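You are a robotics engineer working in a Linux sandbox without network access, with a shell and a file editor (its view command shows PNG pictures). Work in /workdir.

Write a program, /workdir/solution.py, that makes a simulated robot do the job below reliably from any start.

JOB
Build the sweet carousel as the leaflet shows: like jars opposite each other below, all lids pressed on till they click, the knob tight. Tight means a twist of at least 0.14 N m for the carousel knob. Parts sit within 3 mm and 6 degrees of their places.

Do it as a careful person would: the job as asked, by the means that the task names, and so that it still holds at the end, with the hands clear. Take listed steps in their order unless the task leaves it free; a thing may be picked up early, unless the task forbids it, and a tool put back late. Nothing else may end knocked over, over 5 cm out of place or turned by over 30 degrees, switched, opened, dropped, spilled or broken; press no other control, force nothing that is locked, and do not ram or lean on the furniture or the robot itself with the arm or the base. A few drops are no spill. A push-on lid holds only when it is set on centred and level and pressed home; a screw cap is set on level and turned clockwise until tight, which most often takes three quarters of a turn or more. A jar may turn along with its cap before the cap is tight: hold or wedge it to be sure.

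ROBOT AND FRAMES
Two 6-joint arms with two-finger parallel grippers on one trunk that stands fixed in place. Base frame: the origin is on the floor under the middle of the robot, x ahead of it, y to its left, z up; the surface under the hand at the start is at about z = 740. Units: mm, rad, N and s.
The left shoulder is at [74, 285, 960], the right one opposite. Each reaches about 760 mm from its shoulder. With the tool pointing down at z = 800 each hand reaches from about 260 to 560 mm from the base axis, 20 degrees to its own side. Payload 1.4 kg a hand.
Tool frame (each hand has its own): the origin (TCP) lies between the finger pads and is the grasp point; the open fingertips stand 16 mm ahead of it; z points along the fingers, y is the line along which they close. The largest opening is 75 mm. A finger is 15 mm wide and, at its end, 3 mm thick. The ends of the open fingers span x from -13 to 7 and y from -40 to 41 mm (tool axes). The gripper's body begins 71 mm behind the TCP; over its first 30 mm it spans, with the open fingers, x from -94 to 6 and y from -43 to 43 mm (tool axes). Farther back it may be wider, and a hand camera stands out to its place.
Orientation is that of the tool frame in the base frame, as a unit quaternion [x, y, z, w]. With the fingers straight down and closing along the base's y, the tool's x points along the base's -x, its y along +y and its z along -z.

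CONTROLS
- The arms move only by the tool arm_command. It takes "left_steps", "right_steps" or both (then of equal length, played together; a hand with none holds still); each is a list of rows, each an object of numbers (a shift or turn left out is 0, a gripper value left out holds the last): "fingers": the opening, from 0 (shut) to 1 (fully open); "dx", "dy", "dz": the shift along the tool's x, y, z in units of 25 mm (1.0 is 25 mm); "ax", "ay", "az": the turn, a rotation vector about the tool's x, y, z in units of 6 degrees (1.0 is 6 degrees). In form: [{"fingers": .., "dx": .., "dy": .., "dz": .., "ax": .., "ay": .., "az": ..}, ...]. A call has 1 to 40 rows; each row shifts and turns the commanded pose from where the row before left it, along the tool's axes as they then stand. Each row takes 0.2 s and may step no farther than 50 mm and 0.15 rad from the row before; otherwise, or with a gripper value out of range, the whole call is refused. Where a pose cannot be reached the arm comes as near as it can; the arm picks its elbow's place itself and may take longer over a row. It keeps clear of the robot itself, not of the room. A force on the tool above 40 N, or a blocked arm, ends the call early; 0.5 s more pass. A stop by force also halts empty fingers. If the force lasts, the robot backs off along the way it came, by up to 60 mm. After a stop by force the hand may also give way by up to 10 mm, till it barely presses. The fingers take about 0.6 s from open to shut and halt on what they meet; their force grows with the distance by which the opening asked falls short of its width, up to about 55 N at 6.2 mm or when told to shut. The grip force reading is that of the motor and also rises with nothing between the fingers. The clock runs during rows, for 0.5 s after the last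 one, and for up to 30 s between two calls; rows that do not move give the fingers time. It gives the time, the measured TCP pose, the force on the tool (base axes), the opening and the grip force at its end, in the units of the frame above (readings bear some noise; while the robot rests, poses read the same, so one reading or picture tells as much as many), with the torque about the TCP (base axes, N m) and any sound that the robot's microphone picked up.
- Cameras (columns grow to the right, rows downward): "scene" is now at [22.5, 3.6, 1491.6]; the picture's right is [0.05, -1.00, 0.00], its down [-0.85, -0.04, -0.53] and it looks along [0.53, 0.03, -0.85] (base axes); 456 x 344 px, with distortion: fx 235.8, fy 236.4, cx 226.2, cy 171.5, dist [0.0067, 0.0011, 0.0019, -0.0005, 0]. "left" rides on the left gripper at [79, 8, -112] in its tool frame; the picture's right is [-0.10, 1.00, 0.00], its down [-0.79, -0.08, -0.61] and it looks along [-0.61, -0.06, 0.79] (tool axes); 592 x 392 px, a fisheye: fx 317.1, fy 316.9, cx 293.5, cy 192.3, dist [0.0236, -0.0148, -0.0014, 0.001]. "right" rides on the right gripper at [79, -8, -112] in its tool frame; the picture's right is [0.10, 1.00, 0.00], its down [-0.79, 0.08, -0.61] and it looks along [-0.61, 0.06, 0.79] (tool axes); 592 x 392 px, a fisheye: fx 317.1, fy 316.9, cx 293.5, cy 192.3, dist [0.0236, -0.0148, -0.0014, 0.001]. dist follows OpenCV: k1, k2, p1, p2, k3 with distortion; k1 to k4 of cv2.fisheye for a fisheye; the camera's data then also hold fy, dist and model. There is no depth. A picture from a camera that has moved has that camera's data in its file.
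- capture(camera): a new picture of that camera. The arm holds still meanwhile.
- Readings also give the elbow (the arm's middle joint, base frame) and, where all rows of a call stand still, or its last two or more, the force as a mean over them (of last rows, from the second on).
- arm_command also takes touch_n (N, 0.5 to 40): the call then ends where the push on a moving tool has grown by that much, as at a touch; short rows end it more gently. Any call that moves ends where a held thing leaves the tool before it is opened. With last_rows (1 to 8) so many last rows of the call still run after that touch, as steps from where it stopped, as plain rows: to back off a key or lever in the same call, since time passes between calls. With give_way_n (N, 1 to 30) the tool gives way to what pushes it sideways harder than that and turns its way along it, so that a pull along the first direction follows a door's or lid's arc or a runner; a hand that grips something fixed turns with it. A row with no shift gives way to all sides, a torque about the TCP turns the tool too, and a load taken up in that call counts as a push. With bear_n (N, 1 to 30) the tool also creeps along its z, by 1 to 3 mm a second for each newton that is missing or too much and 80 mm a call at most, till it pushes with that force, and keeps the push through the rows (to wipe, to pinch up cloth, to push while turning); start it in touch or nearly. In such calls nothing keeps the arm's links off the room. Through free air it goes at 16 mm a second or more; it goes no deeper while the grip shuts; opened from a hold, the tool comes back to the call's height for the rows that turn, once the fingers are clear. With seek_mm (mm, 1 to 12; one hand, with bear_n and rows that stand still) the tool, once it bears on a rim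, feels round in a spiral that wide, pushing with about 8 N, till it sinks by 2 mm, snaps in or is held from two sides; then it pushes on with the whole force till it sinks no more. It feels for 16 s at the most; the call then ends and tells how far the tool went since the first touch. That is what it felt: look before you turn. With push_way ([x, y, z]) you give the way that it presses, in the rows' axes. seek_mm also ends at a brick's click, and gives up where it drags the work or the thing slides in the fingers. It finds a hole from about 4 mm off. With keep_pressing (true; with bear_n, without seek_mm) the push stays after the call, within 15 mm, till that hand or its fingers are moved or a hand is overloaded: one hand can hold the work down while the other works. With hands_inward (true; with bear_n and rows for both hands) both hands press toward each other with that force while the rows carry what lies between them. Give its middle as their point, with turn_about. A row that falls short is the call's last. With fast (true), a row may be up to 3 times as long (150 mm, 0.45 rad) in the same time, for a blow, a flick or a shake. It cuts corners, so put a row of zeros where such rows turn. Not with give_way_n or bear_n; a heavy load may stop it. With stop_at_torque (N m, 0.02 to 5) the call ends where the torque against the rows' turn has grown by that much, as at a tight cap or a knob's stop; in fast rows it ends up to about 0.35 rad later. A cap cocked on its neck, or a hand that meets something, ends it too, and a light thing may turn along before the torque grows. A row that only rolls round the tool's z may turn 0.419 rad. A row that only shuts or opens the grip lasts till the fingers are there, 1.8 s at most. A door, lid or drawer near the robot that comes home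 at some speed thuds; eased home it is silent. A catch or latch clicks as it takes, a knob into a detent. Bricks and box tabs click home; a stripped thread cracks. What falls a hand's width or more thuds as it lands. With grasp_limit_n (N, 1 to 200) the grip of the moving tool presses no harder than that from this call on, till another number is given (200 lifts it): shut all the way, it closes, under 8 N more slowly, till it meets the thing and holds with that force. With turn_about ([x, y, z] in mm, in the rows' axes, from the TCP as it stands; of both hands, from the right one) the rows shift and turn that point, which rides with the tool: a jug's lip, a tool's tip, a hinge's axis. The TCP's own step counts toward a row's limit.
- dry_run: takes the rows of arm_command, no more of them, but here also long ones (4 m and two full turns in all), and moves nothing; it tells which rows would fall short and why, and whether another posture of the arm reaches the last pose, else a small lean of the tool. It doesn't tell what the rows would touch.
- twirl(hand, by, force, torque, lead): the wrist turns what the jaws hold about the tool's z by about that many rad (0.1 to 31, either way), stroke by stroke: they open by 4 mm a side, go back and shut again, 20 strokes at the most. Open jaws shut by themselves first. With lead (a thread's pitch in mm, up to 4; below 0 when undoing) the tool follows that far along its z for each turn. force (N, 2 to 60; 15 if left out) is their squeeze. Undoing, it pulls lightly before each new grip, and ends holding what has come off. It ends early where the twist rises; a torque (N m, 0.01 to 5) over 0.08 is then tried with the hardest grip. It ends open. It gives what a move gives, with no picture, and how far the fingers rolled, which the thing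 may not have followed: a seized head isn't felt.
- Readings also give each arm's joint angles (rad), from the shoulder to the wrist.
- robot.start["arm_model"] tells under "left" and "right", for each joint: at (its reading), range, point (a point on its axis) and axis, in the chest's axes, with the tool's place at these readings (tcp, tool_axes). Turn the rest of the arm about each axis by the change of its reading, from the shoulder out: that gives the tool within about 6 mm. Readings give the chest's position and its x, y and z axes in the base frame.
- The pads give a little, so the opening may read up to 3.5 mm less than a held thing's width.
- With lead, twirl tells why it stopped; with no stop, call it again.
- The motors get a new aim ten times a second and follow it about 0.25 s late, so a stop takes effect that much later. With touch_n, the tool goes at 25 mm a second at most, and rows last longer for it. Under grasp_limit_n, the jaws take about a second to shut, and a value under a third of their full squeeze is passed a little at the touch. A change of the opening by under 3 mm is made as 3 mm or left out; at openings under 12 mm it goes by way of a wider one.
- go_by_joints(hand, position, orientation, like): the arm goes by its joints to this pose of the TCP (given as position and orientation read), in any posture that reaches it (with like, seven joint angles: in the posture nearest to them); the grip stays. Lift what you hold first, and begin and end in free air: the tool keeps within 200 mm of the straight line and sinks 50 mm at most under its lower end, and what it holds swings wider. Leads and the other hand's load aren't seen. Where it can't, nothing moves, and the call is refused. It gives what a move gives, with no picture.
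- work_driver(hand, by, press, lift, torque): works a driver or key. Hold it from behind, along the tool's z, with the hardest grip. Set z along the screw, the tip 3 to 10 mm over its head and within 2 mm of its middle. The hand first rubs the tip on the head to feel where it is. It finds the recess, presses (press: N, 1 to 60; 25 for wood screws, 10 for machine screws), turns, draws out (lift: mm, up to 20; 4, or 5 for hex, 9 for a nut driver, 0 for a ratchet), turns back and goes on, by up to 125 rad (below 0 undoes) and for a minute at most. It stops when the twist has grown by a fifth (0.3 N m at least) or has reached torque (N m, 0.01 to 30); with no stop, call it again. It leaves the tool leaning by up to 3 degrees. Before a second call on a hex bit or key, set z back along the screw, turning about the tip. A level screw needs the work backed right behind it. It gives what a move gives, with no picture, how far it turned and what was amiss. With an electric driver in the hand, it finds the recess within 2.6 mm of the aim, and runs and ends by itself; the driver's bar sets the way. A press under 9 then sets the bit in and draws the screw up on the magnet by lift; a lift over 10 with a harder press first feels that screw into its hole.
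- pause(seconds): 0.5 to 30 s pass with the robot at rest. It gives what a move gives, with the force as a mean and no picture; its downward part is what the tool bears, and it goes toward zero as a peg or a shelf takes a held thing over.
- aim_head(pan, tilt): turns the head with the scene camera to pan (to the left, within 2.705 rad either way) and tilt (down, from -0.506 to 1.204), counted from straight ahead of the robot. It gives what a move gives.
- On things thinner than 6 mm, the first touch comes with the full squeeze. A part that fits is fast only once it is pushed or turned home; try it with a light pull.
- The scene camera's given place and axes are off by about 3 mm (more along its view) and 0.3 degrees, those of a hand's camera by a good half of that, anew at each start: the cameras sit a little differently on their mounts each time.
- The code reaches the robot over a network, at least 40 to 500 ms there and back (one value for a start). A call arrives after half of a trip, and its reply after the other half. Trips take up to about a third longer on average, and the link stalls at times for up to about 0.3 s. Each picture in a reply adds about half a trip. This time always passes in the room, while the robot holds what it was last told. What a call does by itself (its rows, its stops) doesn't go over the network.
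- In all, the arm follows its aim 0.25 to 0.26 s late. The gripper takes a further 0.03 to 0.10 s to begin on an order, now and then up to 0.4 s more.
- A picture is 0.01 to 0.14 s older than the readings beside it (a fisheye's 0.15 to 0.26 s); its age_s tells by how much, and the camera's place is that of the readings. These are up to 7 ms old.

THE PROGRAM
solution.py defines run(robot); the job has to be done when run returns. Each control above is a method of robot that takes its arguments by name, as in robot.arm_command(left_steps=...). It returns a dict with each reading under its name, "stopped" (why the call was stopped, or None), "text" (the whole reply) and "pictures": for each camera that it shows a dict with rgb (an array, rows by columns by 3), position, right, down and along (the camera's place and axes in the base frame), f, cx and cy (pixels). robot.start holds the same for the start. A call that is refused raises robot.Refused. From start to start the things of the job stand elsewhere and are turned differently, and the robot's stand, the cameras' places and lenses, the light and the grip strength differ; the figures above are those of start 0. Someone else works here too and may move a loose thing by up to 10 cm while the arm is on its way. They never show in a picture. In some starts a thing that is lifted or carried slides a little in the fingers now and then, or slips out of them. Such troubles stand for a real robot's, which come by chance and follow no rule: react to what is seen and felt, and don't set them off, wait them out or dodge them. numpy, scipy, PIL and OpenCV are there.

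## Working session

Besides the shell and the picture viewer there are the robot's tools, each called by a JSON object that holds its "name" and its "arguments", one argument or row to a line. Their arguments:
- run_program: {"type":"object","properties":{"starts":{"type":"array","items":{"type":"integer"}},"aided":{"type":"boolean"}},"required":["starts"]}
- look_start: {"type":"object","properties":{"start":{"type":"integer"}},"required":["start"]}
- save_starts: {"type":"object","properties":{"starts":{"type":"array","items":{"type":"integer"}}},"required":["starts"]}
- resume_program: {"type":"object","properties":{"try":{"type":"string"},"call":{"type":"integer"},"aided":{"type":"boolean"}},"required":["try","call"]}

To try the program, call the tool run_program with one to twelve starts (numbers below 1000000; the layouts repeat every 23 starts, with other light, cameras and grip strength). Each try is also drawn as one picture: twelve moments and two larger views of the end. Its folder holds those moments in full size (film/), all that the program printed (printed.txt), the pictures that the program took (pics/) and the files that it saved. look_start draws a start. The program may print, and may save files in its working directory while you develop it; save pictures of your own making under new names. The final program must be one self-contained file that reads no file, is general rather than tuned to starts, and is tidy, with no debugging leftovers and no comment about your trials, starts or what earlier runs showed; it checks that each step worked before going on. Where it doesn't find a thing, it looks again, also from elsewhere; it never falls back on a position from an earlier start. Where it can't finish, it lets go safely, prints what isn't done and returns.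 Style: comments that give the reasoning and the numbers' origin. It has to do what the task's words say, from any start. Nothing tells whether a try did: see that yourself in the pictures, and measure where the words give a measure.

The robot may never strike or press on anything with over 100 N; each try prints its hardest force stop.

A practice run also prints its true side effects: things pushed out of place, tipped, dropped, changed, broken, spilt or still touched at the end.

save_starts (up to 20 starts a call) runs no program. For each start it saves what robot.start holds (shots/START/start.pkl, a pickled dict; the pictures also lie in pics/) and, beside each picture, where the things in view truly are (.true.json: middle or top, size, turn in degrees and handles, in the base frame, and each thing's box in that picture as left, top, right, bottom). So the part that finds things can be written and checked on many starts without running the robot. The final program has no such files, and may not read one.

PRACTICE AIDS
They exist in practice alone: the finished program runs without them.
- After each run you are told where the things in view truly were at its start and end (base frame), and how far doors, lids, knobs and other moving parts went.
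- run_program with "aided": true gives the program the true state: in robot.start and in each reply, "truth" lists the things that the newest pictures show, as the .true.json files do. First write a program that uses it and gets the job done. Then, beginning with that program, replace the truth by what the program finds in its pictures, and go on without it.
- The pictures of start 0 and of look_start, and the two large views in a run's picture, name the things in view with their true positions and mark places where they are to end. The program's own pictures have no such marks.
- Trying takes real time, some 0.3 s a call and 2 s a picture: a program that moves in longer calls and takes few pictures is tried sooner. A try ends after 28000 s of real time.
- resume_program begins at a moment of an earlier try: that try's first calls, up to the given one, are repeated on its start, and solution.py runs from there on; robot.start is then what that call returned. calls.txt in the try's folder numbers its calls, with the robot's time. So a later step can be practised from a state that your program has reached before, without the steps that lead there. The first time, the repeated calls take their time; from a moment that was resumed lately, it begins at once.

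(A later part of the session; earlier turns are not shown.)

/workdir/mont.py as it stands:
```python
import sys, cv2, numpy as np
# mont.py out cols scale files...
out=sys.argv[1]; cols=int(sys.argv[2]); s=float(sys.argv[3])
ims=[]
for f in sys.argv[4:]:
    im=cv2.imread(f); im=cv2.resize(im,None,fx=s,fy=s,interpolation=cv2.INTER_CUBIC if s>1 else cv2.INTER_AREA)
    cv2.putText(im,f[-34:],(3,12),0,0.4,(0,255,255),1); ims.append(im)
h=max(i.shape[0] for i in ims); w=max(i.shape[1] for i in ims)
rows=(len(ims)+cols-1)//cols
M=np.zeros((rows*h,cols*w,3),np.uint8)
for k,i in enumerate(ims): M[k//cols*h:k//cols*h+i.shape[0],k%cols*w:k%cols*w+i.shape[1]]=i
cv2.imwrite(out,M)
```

```bash
cd /workdir; cat > stats.py <<'E'
import json,pickle,numpy as np,collections
D=collections.defaultdict(list)
for s in range(23):
    T={}
    for c in ['scene','left','right']:
        for t in json.load(open(f'shots/{s}/pics/000_{c}.true.json'))['things']:
            T[(t['name'],tuple(t['centre']))]=t
    st=pickle.load(open(f'shots/{s}/start.pkl','rb'))
    print(s,len(T),'L',st['left_position'],st['left_orientation'],'R',st['right_position'],st['right_orientation'],st['head pan, tilt'],st['chest position'],st['pictures']['scene']['rgb'].shape,st['pictures']['left']['rgb'].shape,st['pictures']['scene']['f'],st['pictures']['left']['f'])
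    for t in T.values(): D[t['name']].append((s,t))
for n,l in D.items():
    c=np.array([t['centre'] for s,t in l]); sz=np.array([t['size'] for s,t in l])
    print(n,len(l),c.min(0),c.max(0),sz.min(0),sz.max(0),set(t['tilt'] for s,t in l), set(k for s,t in l for k in t))
for n in ['carousel foot','large carousel tier','small carousel tier','nylon washer','spindle sleeve']:
    print(n,[(s,t['centre'][:2],t['foot_top_z'][0]) for s,t in D[n]])
E
python3 stats.py
```

```text
0 16 L [272.3, 27.1, 987.0] [0.001, 1.0, -0.002, 0.004] R [316.7, -235.4, 965.1] [-0.001, 1.0, 0.003, 0.002] [0.051, 1.016] [-0.0, -0.0, 960.0] (344, 456, 3) (392, 592, 3) 235.8 317.1
1 16 L [266.5, 64.9, 965.0] [0.0, 1.0, -0.001, 0.003] R [306.6, -247.4, 1031.0] [0.0, 1.0, 0.003, 0.0] [0.04, 1.073] [0.0, 0.0, 960.0] (344, 456, 3) (392, 592, 3) 197.4 317.1
2 16 L [263.4, 70.6, 1018.0] [0.0, 1.0, -0.003, 0.0] R [296.3, -154.1, 1012.6] [0.001, 1.0, 0.003, 0.0] [0.098, 1.098] [0.2, -0.1, 960.0] (344, 456, 3) (392, 592, 3) 207.7 317.1
3 16 L [349.6, 181.5, 965.4] [0.001, 1.0, -0.004, 0.001] R [264.4, -458.2, 962.8] [0.001, 1.0, -0.004, -0.004] [0.044, 1.002] [-0.0, 0.0, 959.9] (344, 456, 3) (392, 592, 3) 173.3 317.1
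4 16 L [305.0, 133.2, 964.5] [0.003, 1.0, 0.007, -0.003] R [283.0, -176.1, 1030.5] [0.0, 1.0, 0.003, 0.0] [0.11, 1.042] [-0.1, 0.1, 959.8] (344, 456, 3) (392, 592, 3) 214.9 317.1
5 16 L [304.7, 142.1, 993.2] [0.0, 1.0, -0.001, 0.008] R [303.6, -139.2, 965.5] [0.0, 1.0, 0.006, 0.002] [0.14, 0.977] [-0.1, -0.1, 959.8] (344, 456, 3) (392, 592, 3) 174.3 317.1
6 16 L [267.0, 453.5, 1007.7] [-0.002, 1.0, 0.006, -0.001] R [256.4, -471.0, 963.2] [0.001, 1.0, -0.006, -0.001] [0.147, 1.075] [0.0, 0.0, 959.9] (344, 456, 3) (392, 592, 3) 198.9 317.1
7 16 L [318.2, 232.1, 991.1] [0.0, 1.0, -0.004, -0.001] R [264.9, -65.5, 1013.7] [-0.002, 1.0, 0.0, 0.002] [0.021, 1.033] [0.0, -0.1, 960.0] (344, 456, 3) (392, 592, 3) 216.3 317.1
8 16 L [261.3, 76.4, 995.5] [0.001, 1.0, -0.007, 0.0] R [313.1, -113.7, 966.0] [-0.001, 1.0, 0.008, 0.003] [0.136, 1.044] [-0.1, 0.0, 960.0] (344, 456, 3) (392, 592, 3) 214.7 317.1
9 16 L [321.3, 89.6, 965.6] [0.001, 1.0, 0.0, 0.002] R [301.7, -138.5, 990.0] [-0.002, 1.0, 0.002, -0.003] [0.106, 0.981] [0.1, -0.1, 959.9] (344, 456, 3) (392, 592, 3) 235.3 317.1
10 16 L [271.5, 33.4, 965.7] [0.001, 1.0, 0.0, 0.004] R [355.8, -264.1, 964.9] [-0.001, 1.0, 0.003, -0.001] [0.07, 1.063] [-0.0, -0.1, 960.0] (344, 456, 3) (392, 592, 3) 215.5 317.1
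11 16 L [272.1, 286.0, 1006.2] [0.001, 1.0, 0.003, 0.0] R [271.9, 3.4, 965.2] [-0.002, 1.0, 0.003, -0.001] [0.623, 0.979] [-0.1, -0.2, 960.0] (344, 456, 3) (392, 592, 3) 203.8 317.1
12 16 L [359.6, 231.6, 965.3] [0.001, 1.0, -0.004, 0.0] R [323.1, -86.9, 964.9] [-0.002, 1.0, -0.002, 0.003] [0.056, 0.995] [-0.1, 0.2, 959.9] (344, 456, 3) (392, 592, 3) 220.6 317.1
13 16 L [298.7, 148.2, 1023.7] [0.001, 1.0, -0.004, -0.001] R [317.3, -101.5, 965.3] [-0.001, 1.0, 0.005, 0.0] [0.18, 1.005] [0.2, -0.1, 959.9] (344, 456, 3) (392, 592, 3) 193.0 317.1
14 16 L [323.7, 87.0, 964.9] [-0.001, 1.0, 0.003, 0.003] R [305.8, -248.3, 964.6] [0.0, 1.0, 0.003, 0.0] [-0.061, 1.007] [0.0, 0.0, 960.2] (344, 456, 3) (392, 592, 3) 176.1 317.1
15 16 L [250.2, 107.1, 1021.6] [0.003, 1.0, -0.003, -0.001] R [311.1, -121.2, 964.8] [-0.003, 1.0, -0.001, 0.002] [0.136, 0.967] [-0.0, -0.1, 960.1] (344, 456, 3) (392, 592, 3) 180.4 317.1
16 16 L [283.3, 178.4, 1025.3] [0.001, 1.0, 0.003, 0.002] R [315.2, -111.0, 965.6] [-0.002, 1.0, 0.001, 0.004] [0.223, 0.997] [-0.0, 0.0, 960.0] (344, 456, 3) (392, 592, 3) 216.8 317.1
17 16 L [302.0, 140.4, 993.3] [0.002, 1.0, 0.004, -0.004] R [277.9, -439.1, 982.8] [0.0, 1.0, -0.005, -0.002] [0.136, 1.009] [-0.1, -0.1, 960.0] (344, 456, 3) (392, 592, 3) 218.0 317.1
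18 16 L [303.1, 397.1, 1002.9] [-0.001, 1.0, 0.005, 0.0] R [292.9, -264.0, 1011.2] [0.001, 1.0, 0.003, 0.001] [-0.112, 0.932] [-0.1, -0.0, 960.1] (344, 456, 3) (392, 592, 3) 187.3 317.1
19 16 L [300.0, 144.6, 1015.2] [0.001, 1.0, -0.004, 0.0] R [260.6, -83.3, 1011.0] [-0.003, 1.0, -0.001, 0.003] [0.145, 0.99] [0.1, 0.0, 960.0] (344, 456, 3) (392, 592, 3) 224.9 317.1
20 16 L [311.2, 118.5, 965.9] [0.002, 1.0, -0.006, 0.001] R [267.2, -459.0, 963.0] [0.001, 1.0, -0.004, -0.001] [-0.08, 0.965] [0.1, 0.1, 960.0] (344, 456, 3) (392, 592, 3) 196.7 317.1
21 16 L [301.6, 393.6, 963.0] [-0.002, 1.0, 0.006, -0.004] R [277.0, -280.3, 964.4] [0.0, 1.0, 0.003, 0.0] [-0.037, 1.038] [-0.1, -0.1, 960.0] (344, 456, 3) (392, 592, 3) 196.3 317.1
22 16 L [304.4, 136.1, 986.5] [0.002, 1.0, 0.0, 0.0] R [320.8, -93.5, 964.9] [-0.003, 1.0, -0.001, 0.003] [0.209, 1.035] [-0.0, 0.1, 960.1] (344, 456, 3) (392, 592, 3) 226.7 317.1
carousel foot 23 [398. -15. 850.] [609. 474. 850.] [150. 150. 221.] [150. 150. 221.] {0} {'box', 'foot_top_z', 'yaw', 'name', 'size', 'tilt', 'centre'}
nylon washer 23 [ 292. -307.  744.] [633. 509. 744.] [32. 30.  8.] [32. 30.  8.] {0} {'box', 'foot_top_z', 'yaw', 'name', 'size', 'tilt', 'centre'}
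large carousel tier 23 [101. 342. 755.] [562. 752. 755.] [196. 196.  30.] [196. 196.  30.] {0} {'box', 'foot_top_z', 'yaw', 'name', 'size', 'tilt', 'centre'}
lemon drop jar 46 [ 326. -429.  774.] [760. 422. 774.] [54. 54. 69.] [54. 54. 69.] {0} {'box', 'foot_top_z', 'yaw', 'name', 'size', 'tilt', 'centre'}
grape drop jar 46 [ 285. -502.  774.] [662. 304. 774.] [54. 54. 69.] [54. 54. 69.] {0} {'box', 'foot_top_z', 'yaw', 'name', 'size', 'tilt', 'centre'}
small carousel tier 23 [190. 168. 770.] [425. 510. 770.] [164. 164.  60.] [164. 164.  60.] {0} {'box', 'foot_top_z', 'yaw', 'name', 'size', 'tilt', 'centre'}
mint drop jar 69 [ 240. -476.  768.] [741. 561. 768.] [46. 46. 57.] [46. 46. 57.] {0} {'box', 'foot_top_z', 'yaw', 'name', 'size', 'tilt', 'centre'}
spindle sleeve 23 [266. -91. 777.] [688. 437. 777.] [22. 21. 75.] [22. 21. 75.] {0} {'box', 'foot_top_z', 'yaw', 'name', 'size', 'tilt', 'centre'}
large jar lid 92 [ 222. -463.  747.] [667. 398. 747.] [44. 44. 15.] [44. 44. 15.] {0} {'box', 'foot_top_z', 'yaw', 'name', 'size', 'tilt', 'centre'}
carousel foot [(0, [530.0, -7.0], 740.0), (1, [455.0, 7.0], 740.0), (2, [398.0, 98.0], 740.0), (3, [510.0, 93.0], 740.0), (4, [493.0, 33.0], 740.0), (5, [577.0, 131.0], 740.0), (6, [609.0, 93.0], 740.0), (7, [502.0, 162.0], 740.0), (8, [496.0, 92.0], 740.0), (9, [553.0, 153.0], 740.0), (10, [470.0, 50.0], 740.0), (11, [403.0, 474.0], 740.0), (12, [547.0, 164.0], 740.0), (13, [495.0, 209.0], 740.0), (14, [493.0, -15.0], 740.0), (15, [601.0, 144.0], 740.0), (16, [522.0, 182.0], 740.0), (17, [536.0, 136.0], 740.0), (18, [565.0, -8.0], 740.0), (19, [521.0, 181.0], 740.0), (20, [524.0, 93.0], 740.0), (21, [507.0, 82.0], 740.0), (22, [463.0, 184.0], 740.0)]
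large carousel tier [(0, [510.0, 402.0], 740.0), (1, [393.0, 415.0], 740.0), (2, [390.0, 435.0], 740.0), (3, [418.0, 506.0], 740.0), (4, [383.0, 448.0], 740.0), (5, [500.0, 548.0], 740.0), (6, [513.0, 498.0], 740.0), (7, [418.0, 495.0], 740.0), (8, [458.0, 442.0], 740.0), (9, [414.0, 558.0], 740.0), (10, [422.0, 396.0], 740.0), (11, [101.0, 752.0], 740.0), (12, [523.0, 490.0], 740.0), (13, [466.0, 567.0], 740.0), (14, [515.0, 402.0], 740.0), (15, [487.0, 540.0], 740.0), (16, [522.0, 530.0], 740.0), (17, [419.0, 526.0], 740.0), (18, [562.0, 342.0], 740.0), (19, [479.0, 572.0], 740.0), (20, [555.0, 431.0], 740.0), (21, [488.0, 362.0], 740.0), (22, [393.0, 620.0], 740.0)]
small carousel tier [(0, [363.0, 173.0], 740.0), (1, [260.0, 171.0], 740.0), (2, [275.0, 268.0], 740.0), (3, [400.0, 280.0], 740.0), (4, [336.0, 226.0], 740.0), (5, [415.0, 325.0], 740.0), (6, [416.0, 274.0], 740.0), (7, [312.0, 290.0], 740.0), (8, [325.0, 268.0], 740.0), (9, [420.0, 348.0], 740.0), (10, [325.0, 218.0], 740.0), (11, [190.0, 510.0], 740.0), (12, [359.0, 303.0], 740.0), (13, [325.0, 368.0], 740.0), (14, [404.0, 170.0], 740.0), (15, [416.0, 307.0], 740.0), (16, [353.0, 369.0], 740.0), (17, [383.0, 328.0], 740.0), (18, [425.0, 168.0], 740.0), (19, [375.0, 368.0], 740.0), (20, [425.0, 268.0], 740.0), (21, [317.0, 176.0], 740.0), (22, [402.0, 379.0], 740.0)]
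nylon washer [(0, [340.0, 21.0], 740.0), (1, [295.0, -109.0], 740.0), (2, [515.0, 207.0], 740.0), (3, [306.0, 11.0], 740.0), (4, [296.0, 106.0], 740.0), (5, [541.0, 268.0], 740.0), (6, [633.0, 321.0], 740.0), (7, [292.0, 140.0], 740.0), (8, [365.0, 24.0], 740.0), (9, [547.0, 353.0], 740.0), (10, [315.0, 95.0], 740.0), (11, [353.0, 241.0], 740.0), (12, [553.0, -79.0], 740.0), (13, [387.0, 142.0], 740.0), (14, [436.0, -307.0], 740.0), (15, [365.0, -63.0], 740.0), (16, [376.0, 509.0], 740.0), (17, [375.0, 76.0], 740.0), (18, [423.0, -4.0], 740.0), (19, [593.0, 386.0], 740.0), (20, [399.0, 57.0], 740.0), (21, [474.0, 229.0], 740.0), (22, [336.0, 187.0], 740.0)]
spindle sleeve [(0, [310.0, -91.0], 740.0), (1, [437.0, 209.0], 740.0), (2, [426.0, 240.0], 740.0), (3, [676.0, 73.0], 740.0), (4, [486.0, 182.0], 740.0), (5, [610.0, -70.0], 740.0), (6, [456.0, 27.0], 740.0), (7, [373.0, 105.0], 740.0), (8, [464.0, 210.0], 740.0), (9, [321.0, 27.0], 740.0), (10, [301.0, -12.0], 740.0), (11, [521.0, 437.0], 740.0), (12, [688.0, 172.0], 740.0), (13, [346.0, 207.0], 740.0), (14, [614.0, 67.0], 740.0), (15, [547.0, 361.0], 740.0), (16, [313.0, 191.0], 740.0), (17, [604.0, 323.0], 740.0), (18, [610.0, 120.0], 740.0), (19, [636.0, 190.0], 740.0), (20, [603.0, 207.0], 740.0), (21, [266.0, 343.0], 740.0), (22, [350.0, 237.0], 740.0)]
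```

```bash
cd /workdir; python3 mont.py v/a.png 3 1.4 shots/{11,13,18,20,21,22}/pics/000_scene.png; cat > lay.py <<'E'
import json,cv2,numpy as np
M=np.full((4*300,6*320,3),255,np.uint8)
col={'carousel foot':(0,0,0),'nylon washer':(200,200,0),'large carousel tier':(0,0,255),'small carousel tier':(0,0,180),'lemon drop jar':(0,200,230),'grape drop jar':(200,0,160),'mint drop jar':(0,170,0),'spindle sleeve':(100,100,100),'large jar lid':(190,190,190)}
for s in range(23):
    T=json.load(open(f'shots/{s}/pics/000_scene.true.json'))['things']
    ox,oy=s%6*320,s//6*300
    P=lambda x,y:(int(ox+180-y*0.2),int(oy+260-x*0.2))
    cv2.putText(M,str(s),(ox+5,oy+20),0,0.6,(0,0,0),1)
    for sy in (300,-300):
        cv2.circle(M,P(60,sy),3,(255,0,0),-1); cv2.ellipse(M,P(60,sy),(int(600*.2),)*2,0,180,360,(255,200,200),1)
    for t in T: cv2.circle(M,P(*t['centre'][:2]),int(t['size'][0]*.1),col[t['name']],-1)
cv2.imwrite('v/b.png',M)
E
python3 lay.py
```

```text
(no output)
```

View /workdir/v/a.png

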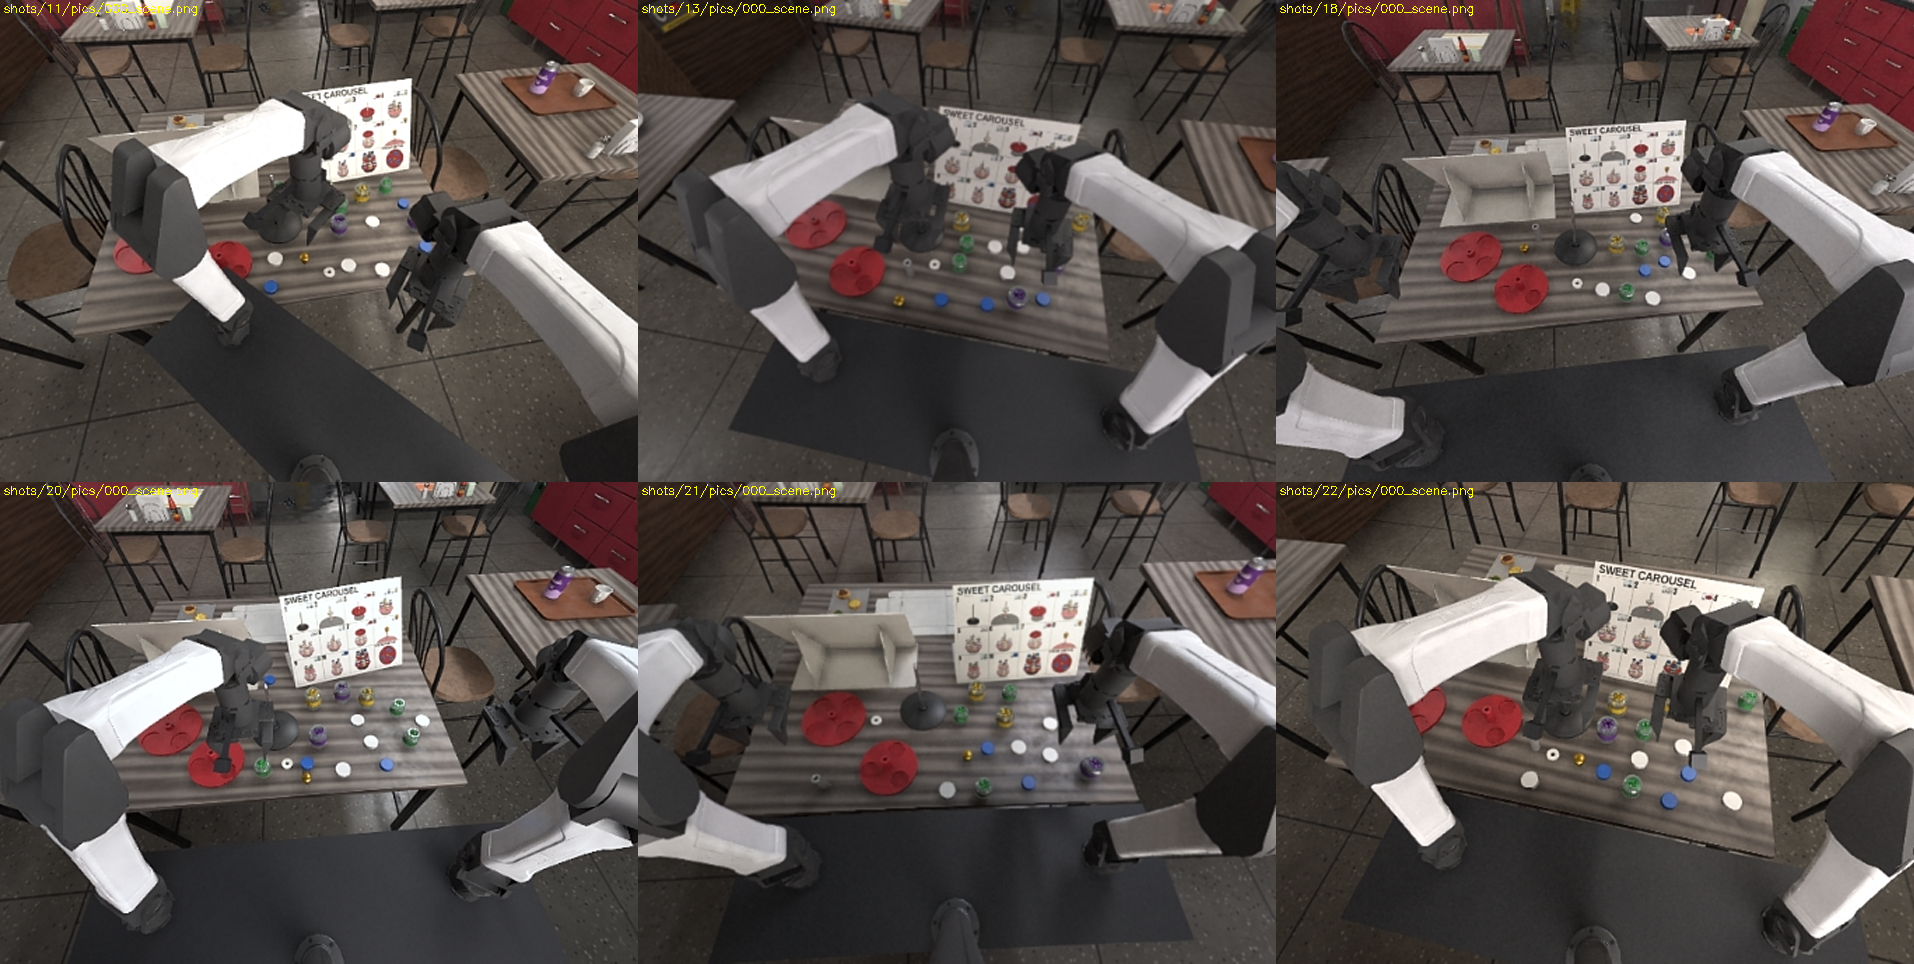

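View /workdir/v/b.png

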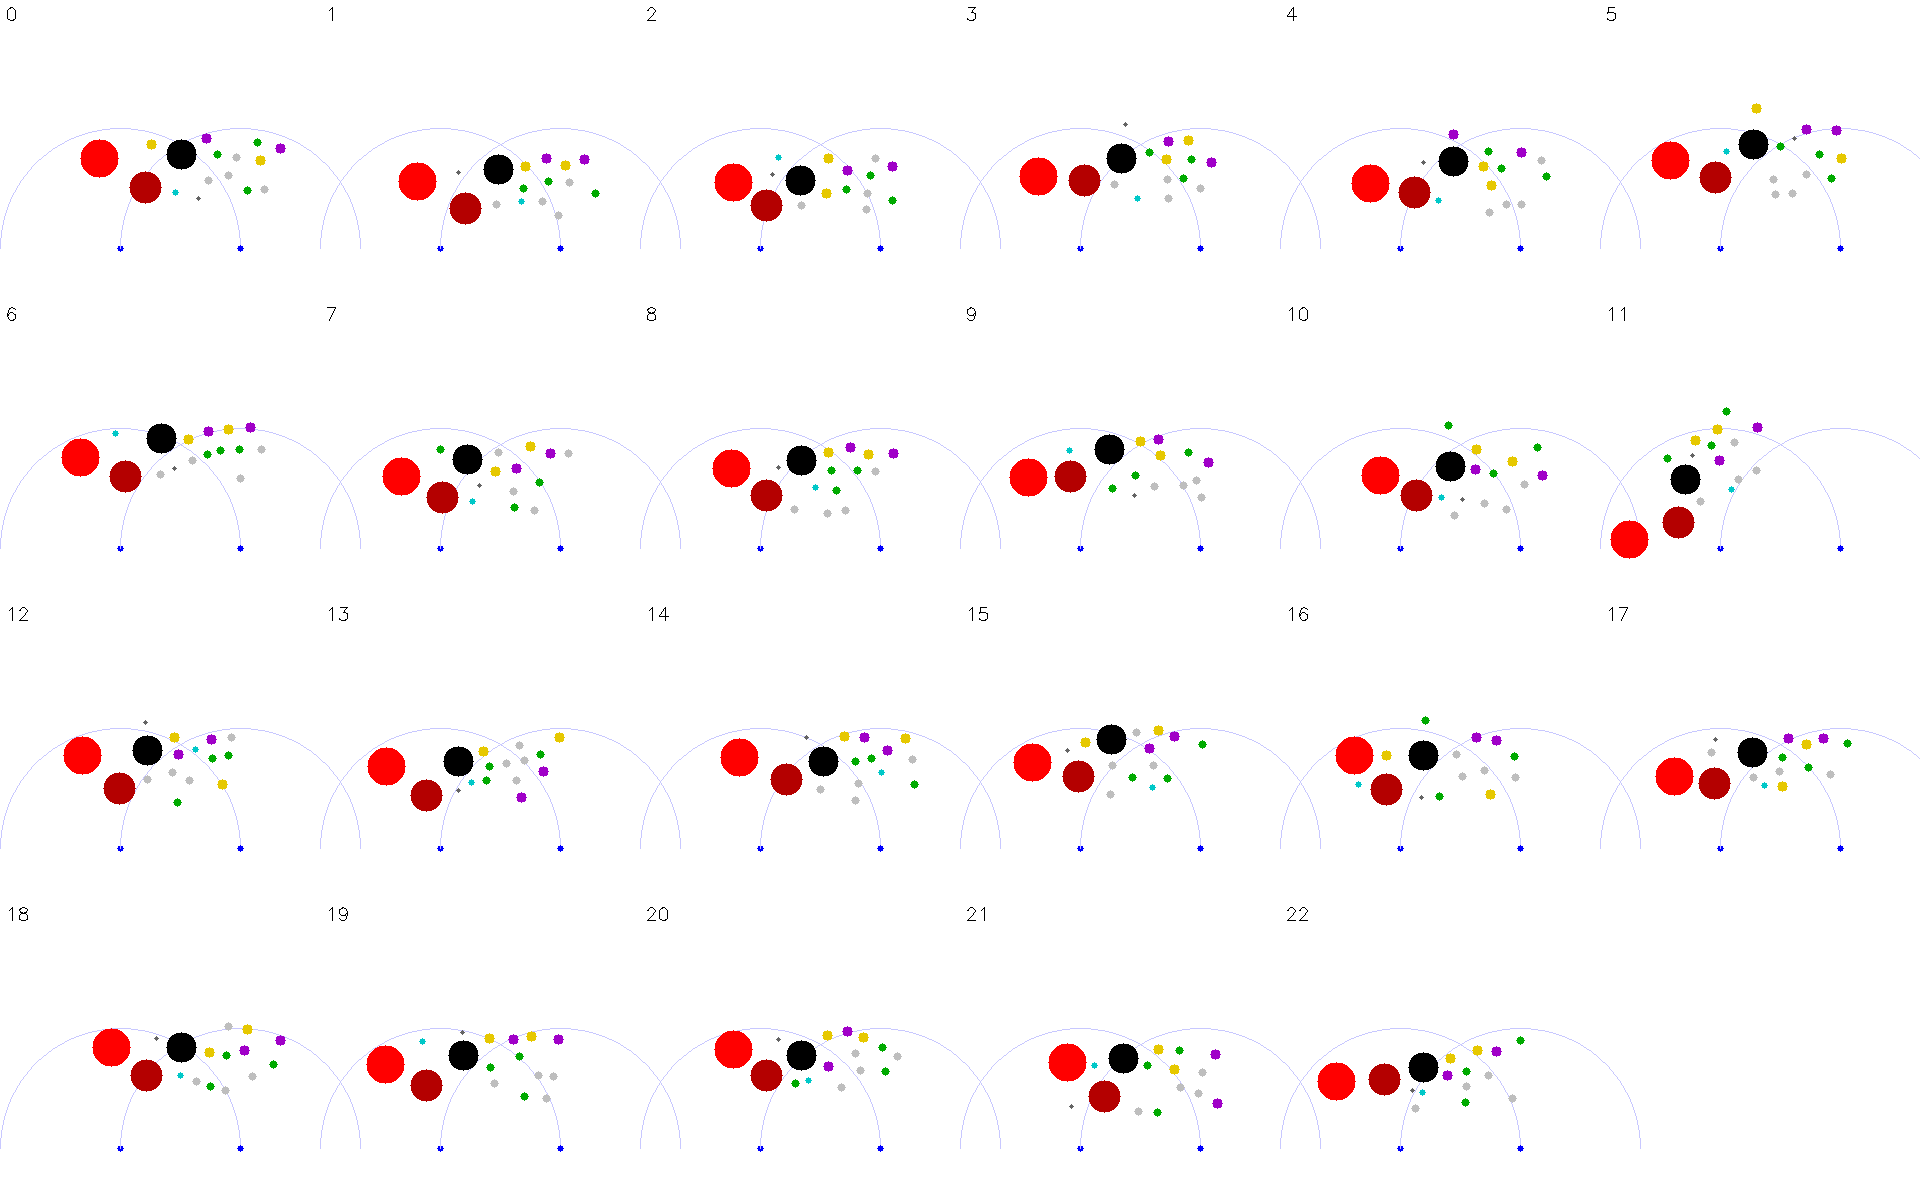

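```bash
cd /workdir; cat > solution.py <<'E'
import numpy as np, pickle, time, os
from scipy.spatial.transform import Rotation as Rot
LOG=[]
def rows_to(p0,R0,p1,R1,step=30,astep=0.1):
    rv=Rot.from_matrix(R0.T@R1).as_rotvec()
    n=int(max(1,np.ceil(np.linalg.norm(p1-p0)/step),np.ceil(np.linalg.norm(rv)/astep)))
    rows=[];R=R0.copy()
    for i in range(n):
        d=R.T@(p1-p0)/n/25; a=rv/n/np.radians(6)
        rows.append(dict(dx=d[0],dy=d[1],dz=d[2],ax=a[0],ay=a[1],az=a[2]))
        R=R@Rot.from_rotvec(rv/n).as_matrix()
    return [{k:float(v) for k,v in r.items()} for r in rows]
def ori(heading,lean,roll=0):
    return (Rot.from_euler('z',heading)*Rot.from_euler('y',-lean)*Rot.from_euler('y',np.pi)*Rot.from_euler('z',roll)).as_matrix()
def run(robot):
    s=robot.start
    print([a for a in dir(robot) if not a.startswith('_')])
    cmd={h:(np.array(s[h+'_position']),Rot.from_quat(s[h+'_orientation']).as_matrix()) for h in('left','right')}
    def go(h,p,R,**k):
        p=np.array(p,float)
        t=time.time()
        r=robot.arm_command(**{h+'_steps':rows_to(*cmd[h],p,R)},**k)
        cmd[h]=(p,R)
        Rm=Rot.from_quat(r[h+'_orientation']).as_matrix()
        print('go',h,p,'err',np.array(r[h+'_position'])-p,np.degrees(Rot.from_matrix(Rm@R.T).as_rotvec()).round(2),list(r.get('pictures',{})),round(time.time()-t,2))
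        print(r['text'])
        LOG.append(r)
        return r
    go('left',[250,400,1000],ori(0,0))
    go('right',[450,-280,980],ori(0,0.8))
    t=time.time();r=robot.capture(camera='right');print(time.time()-t,r.keys(),r['text'])
    go('right',[600,-280,980],ori(0,1.0))
    robot.capture(camera='right')
    go('right',[650,-280,950],ori(0,1.0))
    robot.capture(camera='right')
    go('right',[650,-200,950],ori(0.1,1.0))
    robot.capture(camera='right')
    go('right',[650,-380,950],ori(-0.1,1.0))
    robot.capture(camera='right')
    t=time.time();r=robot.pause(seconds=0.5);print(time.time()-t,r['text'])
    t=time.time();r=robot.dry_run(right_steps=[dict(dz=10.0)]);print(time.time()-t,r)
    t=time.time();r=robot.go_by_joints(hand='right',position=[250,-400,1000],orientation=[0,1,0,0]);print(time.time()-t,r['text'])
    t=time.time();r=robot.aim_head(pan=0.0,tilt=1.0);print(time.time()-t,r['text'],list(r.get('pictures',{})))
    pickle.dump(LOG,open('log.pkl','wb'))
E
```

```text
(no output)
```

{"name": "run_program", "arguments": {
  "starts": [0],
  "aided": true
}}

```text
start 0: the program ran to its end; ended at 22 s after 15 calls; force stops 0; side effects: none; picture: runs/004_start0/film.png
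truly, at the start (base frame, mm): carousel foot middle [530.0, -7.0, 850.0], turned -87.0 degrees; nylon washer middle [340.0, 21.0, 744.0], turned 62.0 degrees; large carousel tier middle [510.0, 402.0, 755.0], turned -21.0 degrees; lemon drop jar middle [576.0, 141.0, 774.0], turned -69.0 degrees; grape drop jar middle [609.0, -131.0, 774.0], turned -95.0 degrees; lemon drop jar middle [499.0, -400.0, 774.0], turned -90.0 degrees; grape drop jar middle [559.0, -501.0, 774.0], turned 8.0 degrees; small carousel tier middle [363.0, 173.0, 770.0], turned -90.0 degrees; mint drop jar middle [589.0, -389.0, 768.0], turned -18.0 degrees; mint drop jar middle [530.0, -186.0, 768.0], turned 95.0 degrees; mint drop jar middle [350.0, -338.0, 768.0], turned 18.0 degrees; spindle sleeve middle [310.0, -91.0, 777.0], turned 125.0 degrees; large jar lid middle [397.0, -143.0, 747.0], turned -179.0 degrees; large jar lid middle [512.0, -280.0, 747.0], turned -71.0 degrees; large jar lid middle [425.0, -243.0, 747.0], turned 22.0 degrees; large jar lid middle [354.0, -422.0, 747.0], turned 66.0 degrees
truly, at the end (base frame, mm): carousel foot middle [530.0, -7.0, 850.0], turned -87.0 degrees; nylon washer middle [340.0, 21.0, 744.0], turned 62.0 degrees; large carousel tier middle [510.0, 402.0, 755.0], turned -21.0 degrees; lemon drop jar middle [576.0, 141.0, 774.0], turned -69.0 degrees; grape drop jar middle [609.0, -131.0, 774.0], turned -95.0 degrees; lemon drop jar middle [499.0, -400.0, 774.0], turned -90.0 degrees; grape drop jar middle [559.0, -501.0, 774.0], turned 8.0 degrees; small carousel tier middle [363.0, 173.0, 770.0], turned -90.0 degrees; mint drop jar middle [589.0, -389.0, 768.0], turned -18.0 degrees; mint drop jar middle [530.0, -186.0, 768.0], turned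 95.0 degrees; mint drop jar middle [350.0, -338.0, 768.0], turned 18.0 degrees; spindle sleeve middle [310.0, -91.0, 777.0], turned 125.0 degrees; large jar lid middle [397.0, -143.0, 747.0], turned -179.0 degrees; large jar lid middle [512.0, -280.0, 747.0], turned -71.0 degrees; large jar lid middle [425.0, -243.0, 747.0], turned 22.0 degrees; large jar lid middle [354.0, -422.0, 747.0], turned 66.0 degrees
 'size': [46.0, 46.0, 57.0], 'yaw': 95.0, 'tilt': 0, 'foot_top_z': [740.0, 797.0]}, {'name': 'mint drop jar', 'centre': [350.0, -338.0, 768.0], 'size': [46.0, 46.0, 57.0], 'yaw': 18.0, 'tilt': 0, 'foot_top_z': [740.0, 797.0]}, {'name': 'spindle sleeve', 'centre': [310.0, -91.0, 777.0], 'size': [22.0, 21.0, 75.0], 'yaw': 125.0, 'tilt': 0, 'foot_top_z': [740.0, 815.0]}, {'name': 'large jar lid', 'centre': [397.0, -143.0, 747.0], 'size': [44.0, 44.0, 15.0], 'yaw': -179.0, 'tilt': 0, 'foot_top_z': [740.0, 755.0]}, {'name': 'large jar lid', 'centre': [512.0, -280.0, 747.0], 'size': [44.0, 44.0, 15.0], 'yaw': -71.0, 'tilt': 0, 'foot_top_z': [740.0, 755.0]}, {'name': 'large jar lid', 'centre': [425.0, -243.0, 747.0], 'size': [44.0, 44.0, 15.0], 'yaw': 22.0, 'tilt': 0, 'foot_top_z': [740.0, 755.0]}, {'name': 'large jar lid', 'centre': [354.0, -422.0, 747.0], 'size': [44.0, 44.0, 15.0], 'yaw': 66.0, 'tilt': 0, 'foot_top_z': [740.0, 755.0]}], 'pictures': {}}
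0.8917171955108643 time: 20.3
left_position: [248.7, 400.0, 999.8]
left_orientation: [0.0, 1.0, 0.004, 0.001]
left_force: [-0.8, -0.8, -0.9]
left_moment: [0.0, -0.02, 0.0]
left_gripper_width: 75.0
left_gripper_force: 0.0
left_joint angles: [-0.401, -0.073, 0.0, 1.817, 1.393, 1.578, -0.401]
left_elbow: [60.1, 300.1, 1223.0]
right_position: [248.3, -399.0, 1001.0]
right_orientation: [0.0, 1.0, 0.003, -0.007]
right_force: [3.2, -0.8, 1.9]
right_moment: [-0.04, 0.01, -0.04]
right_gripper_width: 75.0
right_gripper_force: 0.1
right_joint angles: [-0.401, -0.058, 0.0, 1.801, 1.412, 1.573, -0.403]
right_elbow: [64.3, -301.9, 1224.2]
chest position: [-0.1, -0.0, 960.0]
chest axes: [[1.0, -0.0001, 0.0], [0.0001, 1.0, 0.0], [0.0, 0.0, 1.0]]
head pan, tilt: [0.051, 1.016]
0.6455836296081543 time: 21.8
left_position: [248.7, 400.0, 999.9]
left_orientation: [0.0, 1.0, 0.004, 0.001]
left_force: [-0.5, -0.5, -1.3]
left_moment: [0.05, -0.02, 0.02]
left_gripper_width: 75.0
left_gripper_force: 0.1
left_joint angles: [-0.401, -0.073, 0.0, 1.817, 1.393, 1.578, -0.401]
left_elbow: [60.1, 300.1, 1223.0]
right_position: [249.9, -399.5, 1000.5]
right_orientation: [0.0, 1.0, 0.001, -0.004]
right_force: [1.5, 0.3, 1.2]
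right_moment: [-0.01, 0.04, -0.02]
right_gripper_width: 75.0
right_gripper_force: 0.1
right_joint angles: [-0.401, -0.059, 0.0, 1.803, 1.407, 1.573, -0.403]
right_elbow: [64.3, -301.9, 1224.2]
chest position: [-0.0, -0.0, 960.0]
chest axes: [[1.0, 0.0, 0.0], [0.0, 1.0, 0.0], [0.0, 0.0, 1.0]]
head pan, tilt: [0.002, 1.0] []
```

```bash
cd /workdir; ls -R runs/004_start0 | head -60; cut -c1-330 runs/004_start0/printed.txt | grep -v -e '^left_' -e '^chest' -e '^head' | head -90; cat runs/004_start0/calls.txt | cut -c1-200
```

```text
runs/004_start0:
calls.txt
film
film.png
log.pkl
pics
printed.txt
solution.py

runs/004_start0/film:
00_0s.png
01_0s.png
02_6s.png
03_6s.png
04_11s.png
05_11s.png
06_16s.png
07_16s.png
08_22s.png
09_22s.png
10_22s.png
11_22s.png

runs/004_start0/pics:
000_left.json
000_left.png
000_right.json
000_right.png
000_scene.json
000_scene.png
004_right.json
004_right.png
006_right.json
006_right.png
008_right.json
008_right.png
011_right.json
011_right.png
013_right.json
013_right.png
['Refused', 'start']
go left [ 250.  400. 1000.] err [-1.7  0.1 -0.6] [0.57 0.   0.  ] [] 1.52
time: 3.4
right_position: [316.7, -235.5, 965.1]
right_orientation: [0.0, 1.0, 0.004, 0.002]
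right_force: [-0.1, -0.2, -0.2]
right_moment: [-0.04, -0.01, 0.01]
right_gripper_width: 75.0
right_gripper_force: 0.0
right_joint angles: [0.208, 0.131, 0.0, 1.744, 1.26, 1.564, 0.208]
right_elbow: [113.1, -288.8, 1222.0]
left joints allow a turn about the tool's z of: [1.745, -2.618]
go right [ 450. -280.  980.] err [ 0.5  2.  -2.8] [ 0.19  0.81 -0.17] [] 2.78
time: 5.9
right_position: [450.5, -278.0, 977.2]
right_orientation: [0.002, 0.924, 0.001, 0.383]
right_force: [-0.5, 0.0, -1.0]
right_moment: [0.04, -0.01, -0.06]
right_gripper_width: 75.0
right_gripper_force: 0.0
right_joint angles: [0.072, -0.061, 0.0, 2.053, 0.363, 1.621, 0.054]
right_elbow: [63.8, -300.1, 1224.0]
right joints allow a turn about the tool's z of: [2.094, -2.094]
1.6229195594787598 dict_keys(['stopped', 'text', 'taken', 'truth', 'pictures']) taken
go right [ 600. -280.  980.] err [-3.8  2.5  1.7] [ 0.21  0.32 -0.15] [] 1.09
time: 8.6
right_position: [596.2, -277.5, 981.7]
right_orientation: [0.002, 0.879, 0.001, 0.477]
right_force: [-3.7, -0.4, -0.2]
right_moment: [-0.03, 0.01, -0.02]
right_gripper_width: 75.0
right_gripper_force: 0.0
right_joint angles: [0.054, 0.363, 0.0, 1.679, 0.106, 1.616, 0.033]
right_elbow: [173.2, -294.0, 1207.0]
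right joints allow a turn about the tool's z of: [1.92, -2.094]
go right [ 650. -280.  950.] err [-4.1  4.9  1.6] [0.26 0.07 0.01] [] 0.79
time: 10.6
right_position: [645.9, -275.1, 951.6]
right_orientation: [0.001, 0.878, 0.002, 0.479]
right_force: [-5.4, -0.2, 0.7]
right_moment: [0.01, 0.07, -0.05]
right_gripper_width: 75.0
right_gripper_force: 0.0
right_joint angles: [0.052, 0.578, 0.0, 1.484, 0.082, 1.614, 0.033]
right_elbow: [224.2, -291.0, 1181.2]
right joints allow a turn about the tool's z of: [1.92, -2.094]
go right [ 650. -200.  950.] err [-0.5 -0.1  4.2] [ 0.21 -0.29  0.13] [] 1.15
time: 12.9
right_position: [649.5, -200.1, 954.2]
right_orientation: [-0.044, 0.875, 0.026, 0.481]
right_force: [-5.0, -1.4, -1.4]
right_moment: [0.01, -0.04, 0.04]
right_gripper_width: 75.0
right_gripper_force: 0.1
right_joint angles: [0.183, 0.618, 0.0, 1.414, 0.106, 1.635, 0.045]
right_elbow: [230.0, -269.0, 1175.0]
right joints allow a turn about the tool's z of: [1.92, -2.094]
go right [ 650. -380.  950.] err [-1.2  0.7  0.3] [ 0.17 -0.05 -0.32] [] 1.34
time: 15.9
right_position: [648.8, -379.3, 950.3]
right_orientation: [0.047, 0.876, -0.024, 0.479]
right_force: [-0.3, -0.1, -0.6]
right_moment: [0.01, 0.06, -0.02]
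right_gripper_width: 75.0
right_gripper_force: 0.1
right_joint angles: [-0.141, 0.607, 0.0, 1.443, 0.091, 1.539, -0.017]
right_elbow: [229.1, -324.0, 1176.9]
right joints allow a turn about the tool's z of: [2.094, -1.92]
0.8659381866455078 time: 18.1
right_position: [648.9, -379.1, 950.2]
right_orientation: [0.046, 0.876, -0.025, 0.479]
right_force: [-1.9, 0.2, -0.2]
right_mean force: [-1.7, 0.43, 0.01]
right_moment: [-0.01, 0.01, -0.03]
right_gripper_width: 75.0
right_gripper_force: 0.1
right_joint angles: [-0.141, 0.607, 0.0, 1.443, 0.091, 1.541, -0.017]
right_elbow: [229.1, -324.0, 1176.9]
0.2863640785217285 {'stopped': None, 'text': 'right hand would fall short: row 1 (row 1: the arm is stretched; short by 118.0 mm and 0.0 rad; no clear posture reaches the last pose from here)', 'right hand would fall short': 'row 1 (row 1: the arm is stretched; short by 118.0 mm and 0.0 rad; no clear posture reaches the last pos
0.8917171955108643 time: 20.3
right_position: [248.3, -399.0, 1001.0]
right_orientation: [0.0, 1.0, 0.003, -0.007]
right_force: [3.2, -0.8, 1.9]
right_moment: [-0.04, 0.01, -0.04]
right_gripper_width: 75.0
right_gripper_force: 0.1
right_joint angles: [-0.401, -0.058, 0.0, 1.801, 1.412, 1.573, -0.403]
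right_elbow: [64.3, -301.9, 1224.2]
0.6455836296081543 time: 21.8
right_position: [249.9, -399.5, 1000.5]
1 3.4 s arm_command
2 5.9 s arm_command
3 6.4 s capture
4 8.6 s arm_command
5 9.0 s capture
6 10.6 s arm_command
7 11.1 s capture
8 12.9 s arm_command
9 13.4 s capture
10 15.9 s arm_command
11 16.4 s capture
12 18.1 s pause
13 18.6 s dry_run
14 20.3 s go_by_joints
15 21.8 s aim_head
```

```bash
cd /workdir; python3 - <<'E'
import cv2,numpy as np
ims=[cv2.resize(cv2.imread(f'runs/004_start0/pics/{n}_right.png')[::-1,::-1],None,fx=1.6,fy=1.6,interpolation=cv2.INTER_CUBIC) for n in ['006','008','011','013']]
cv2.imwrite('v/a.png',np.vstack([np.hstack(ims[:2]),np.hstack(ims[2:])]))
E
```

```text
(no output)
```

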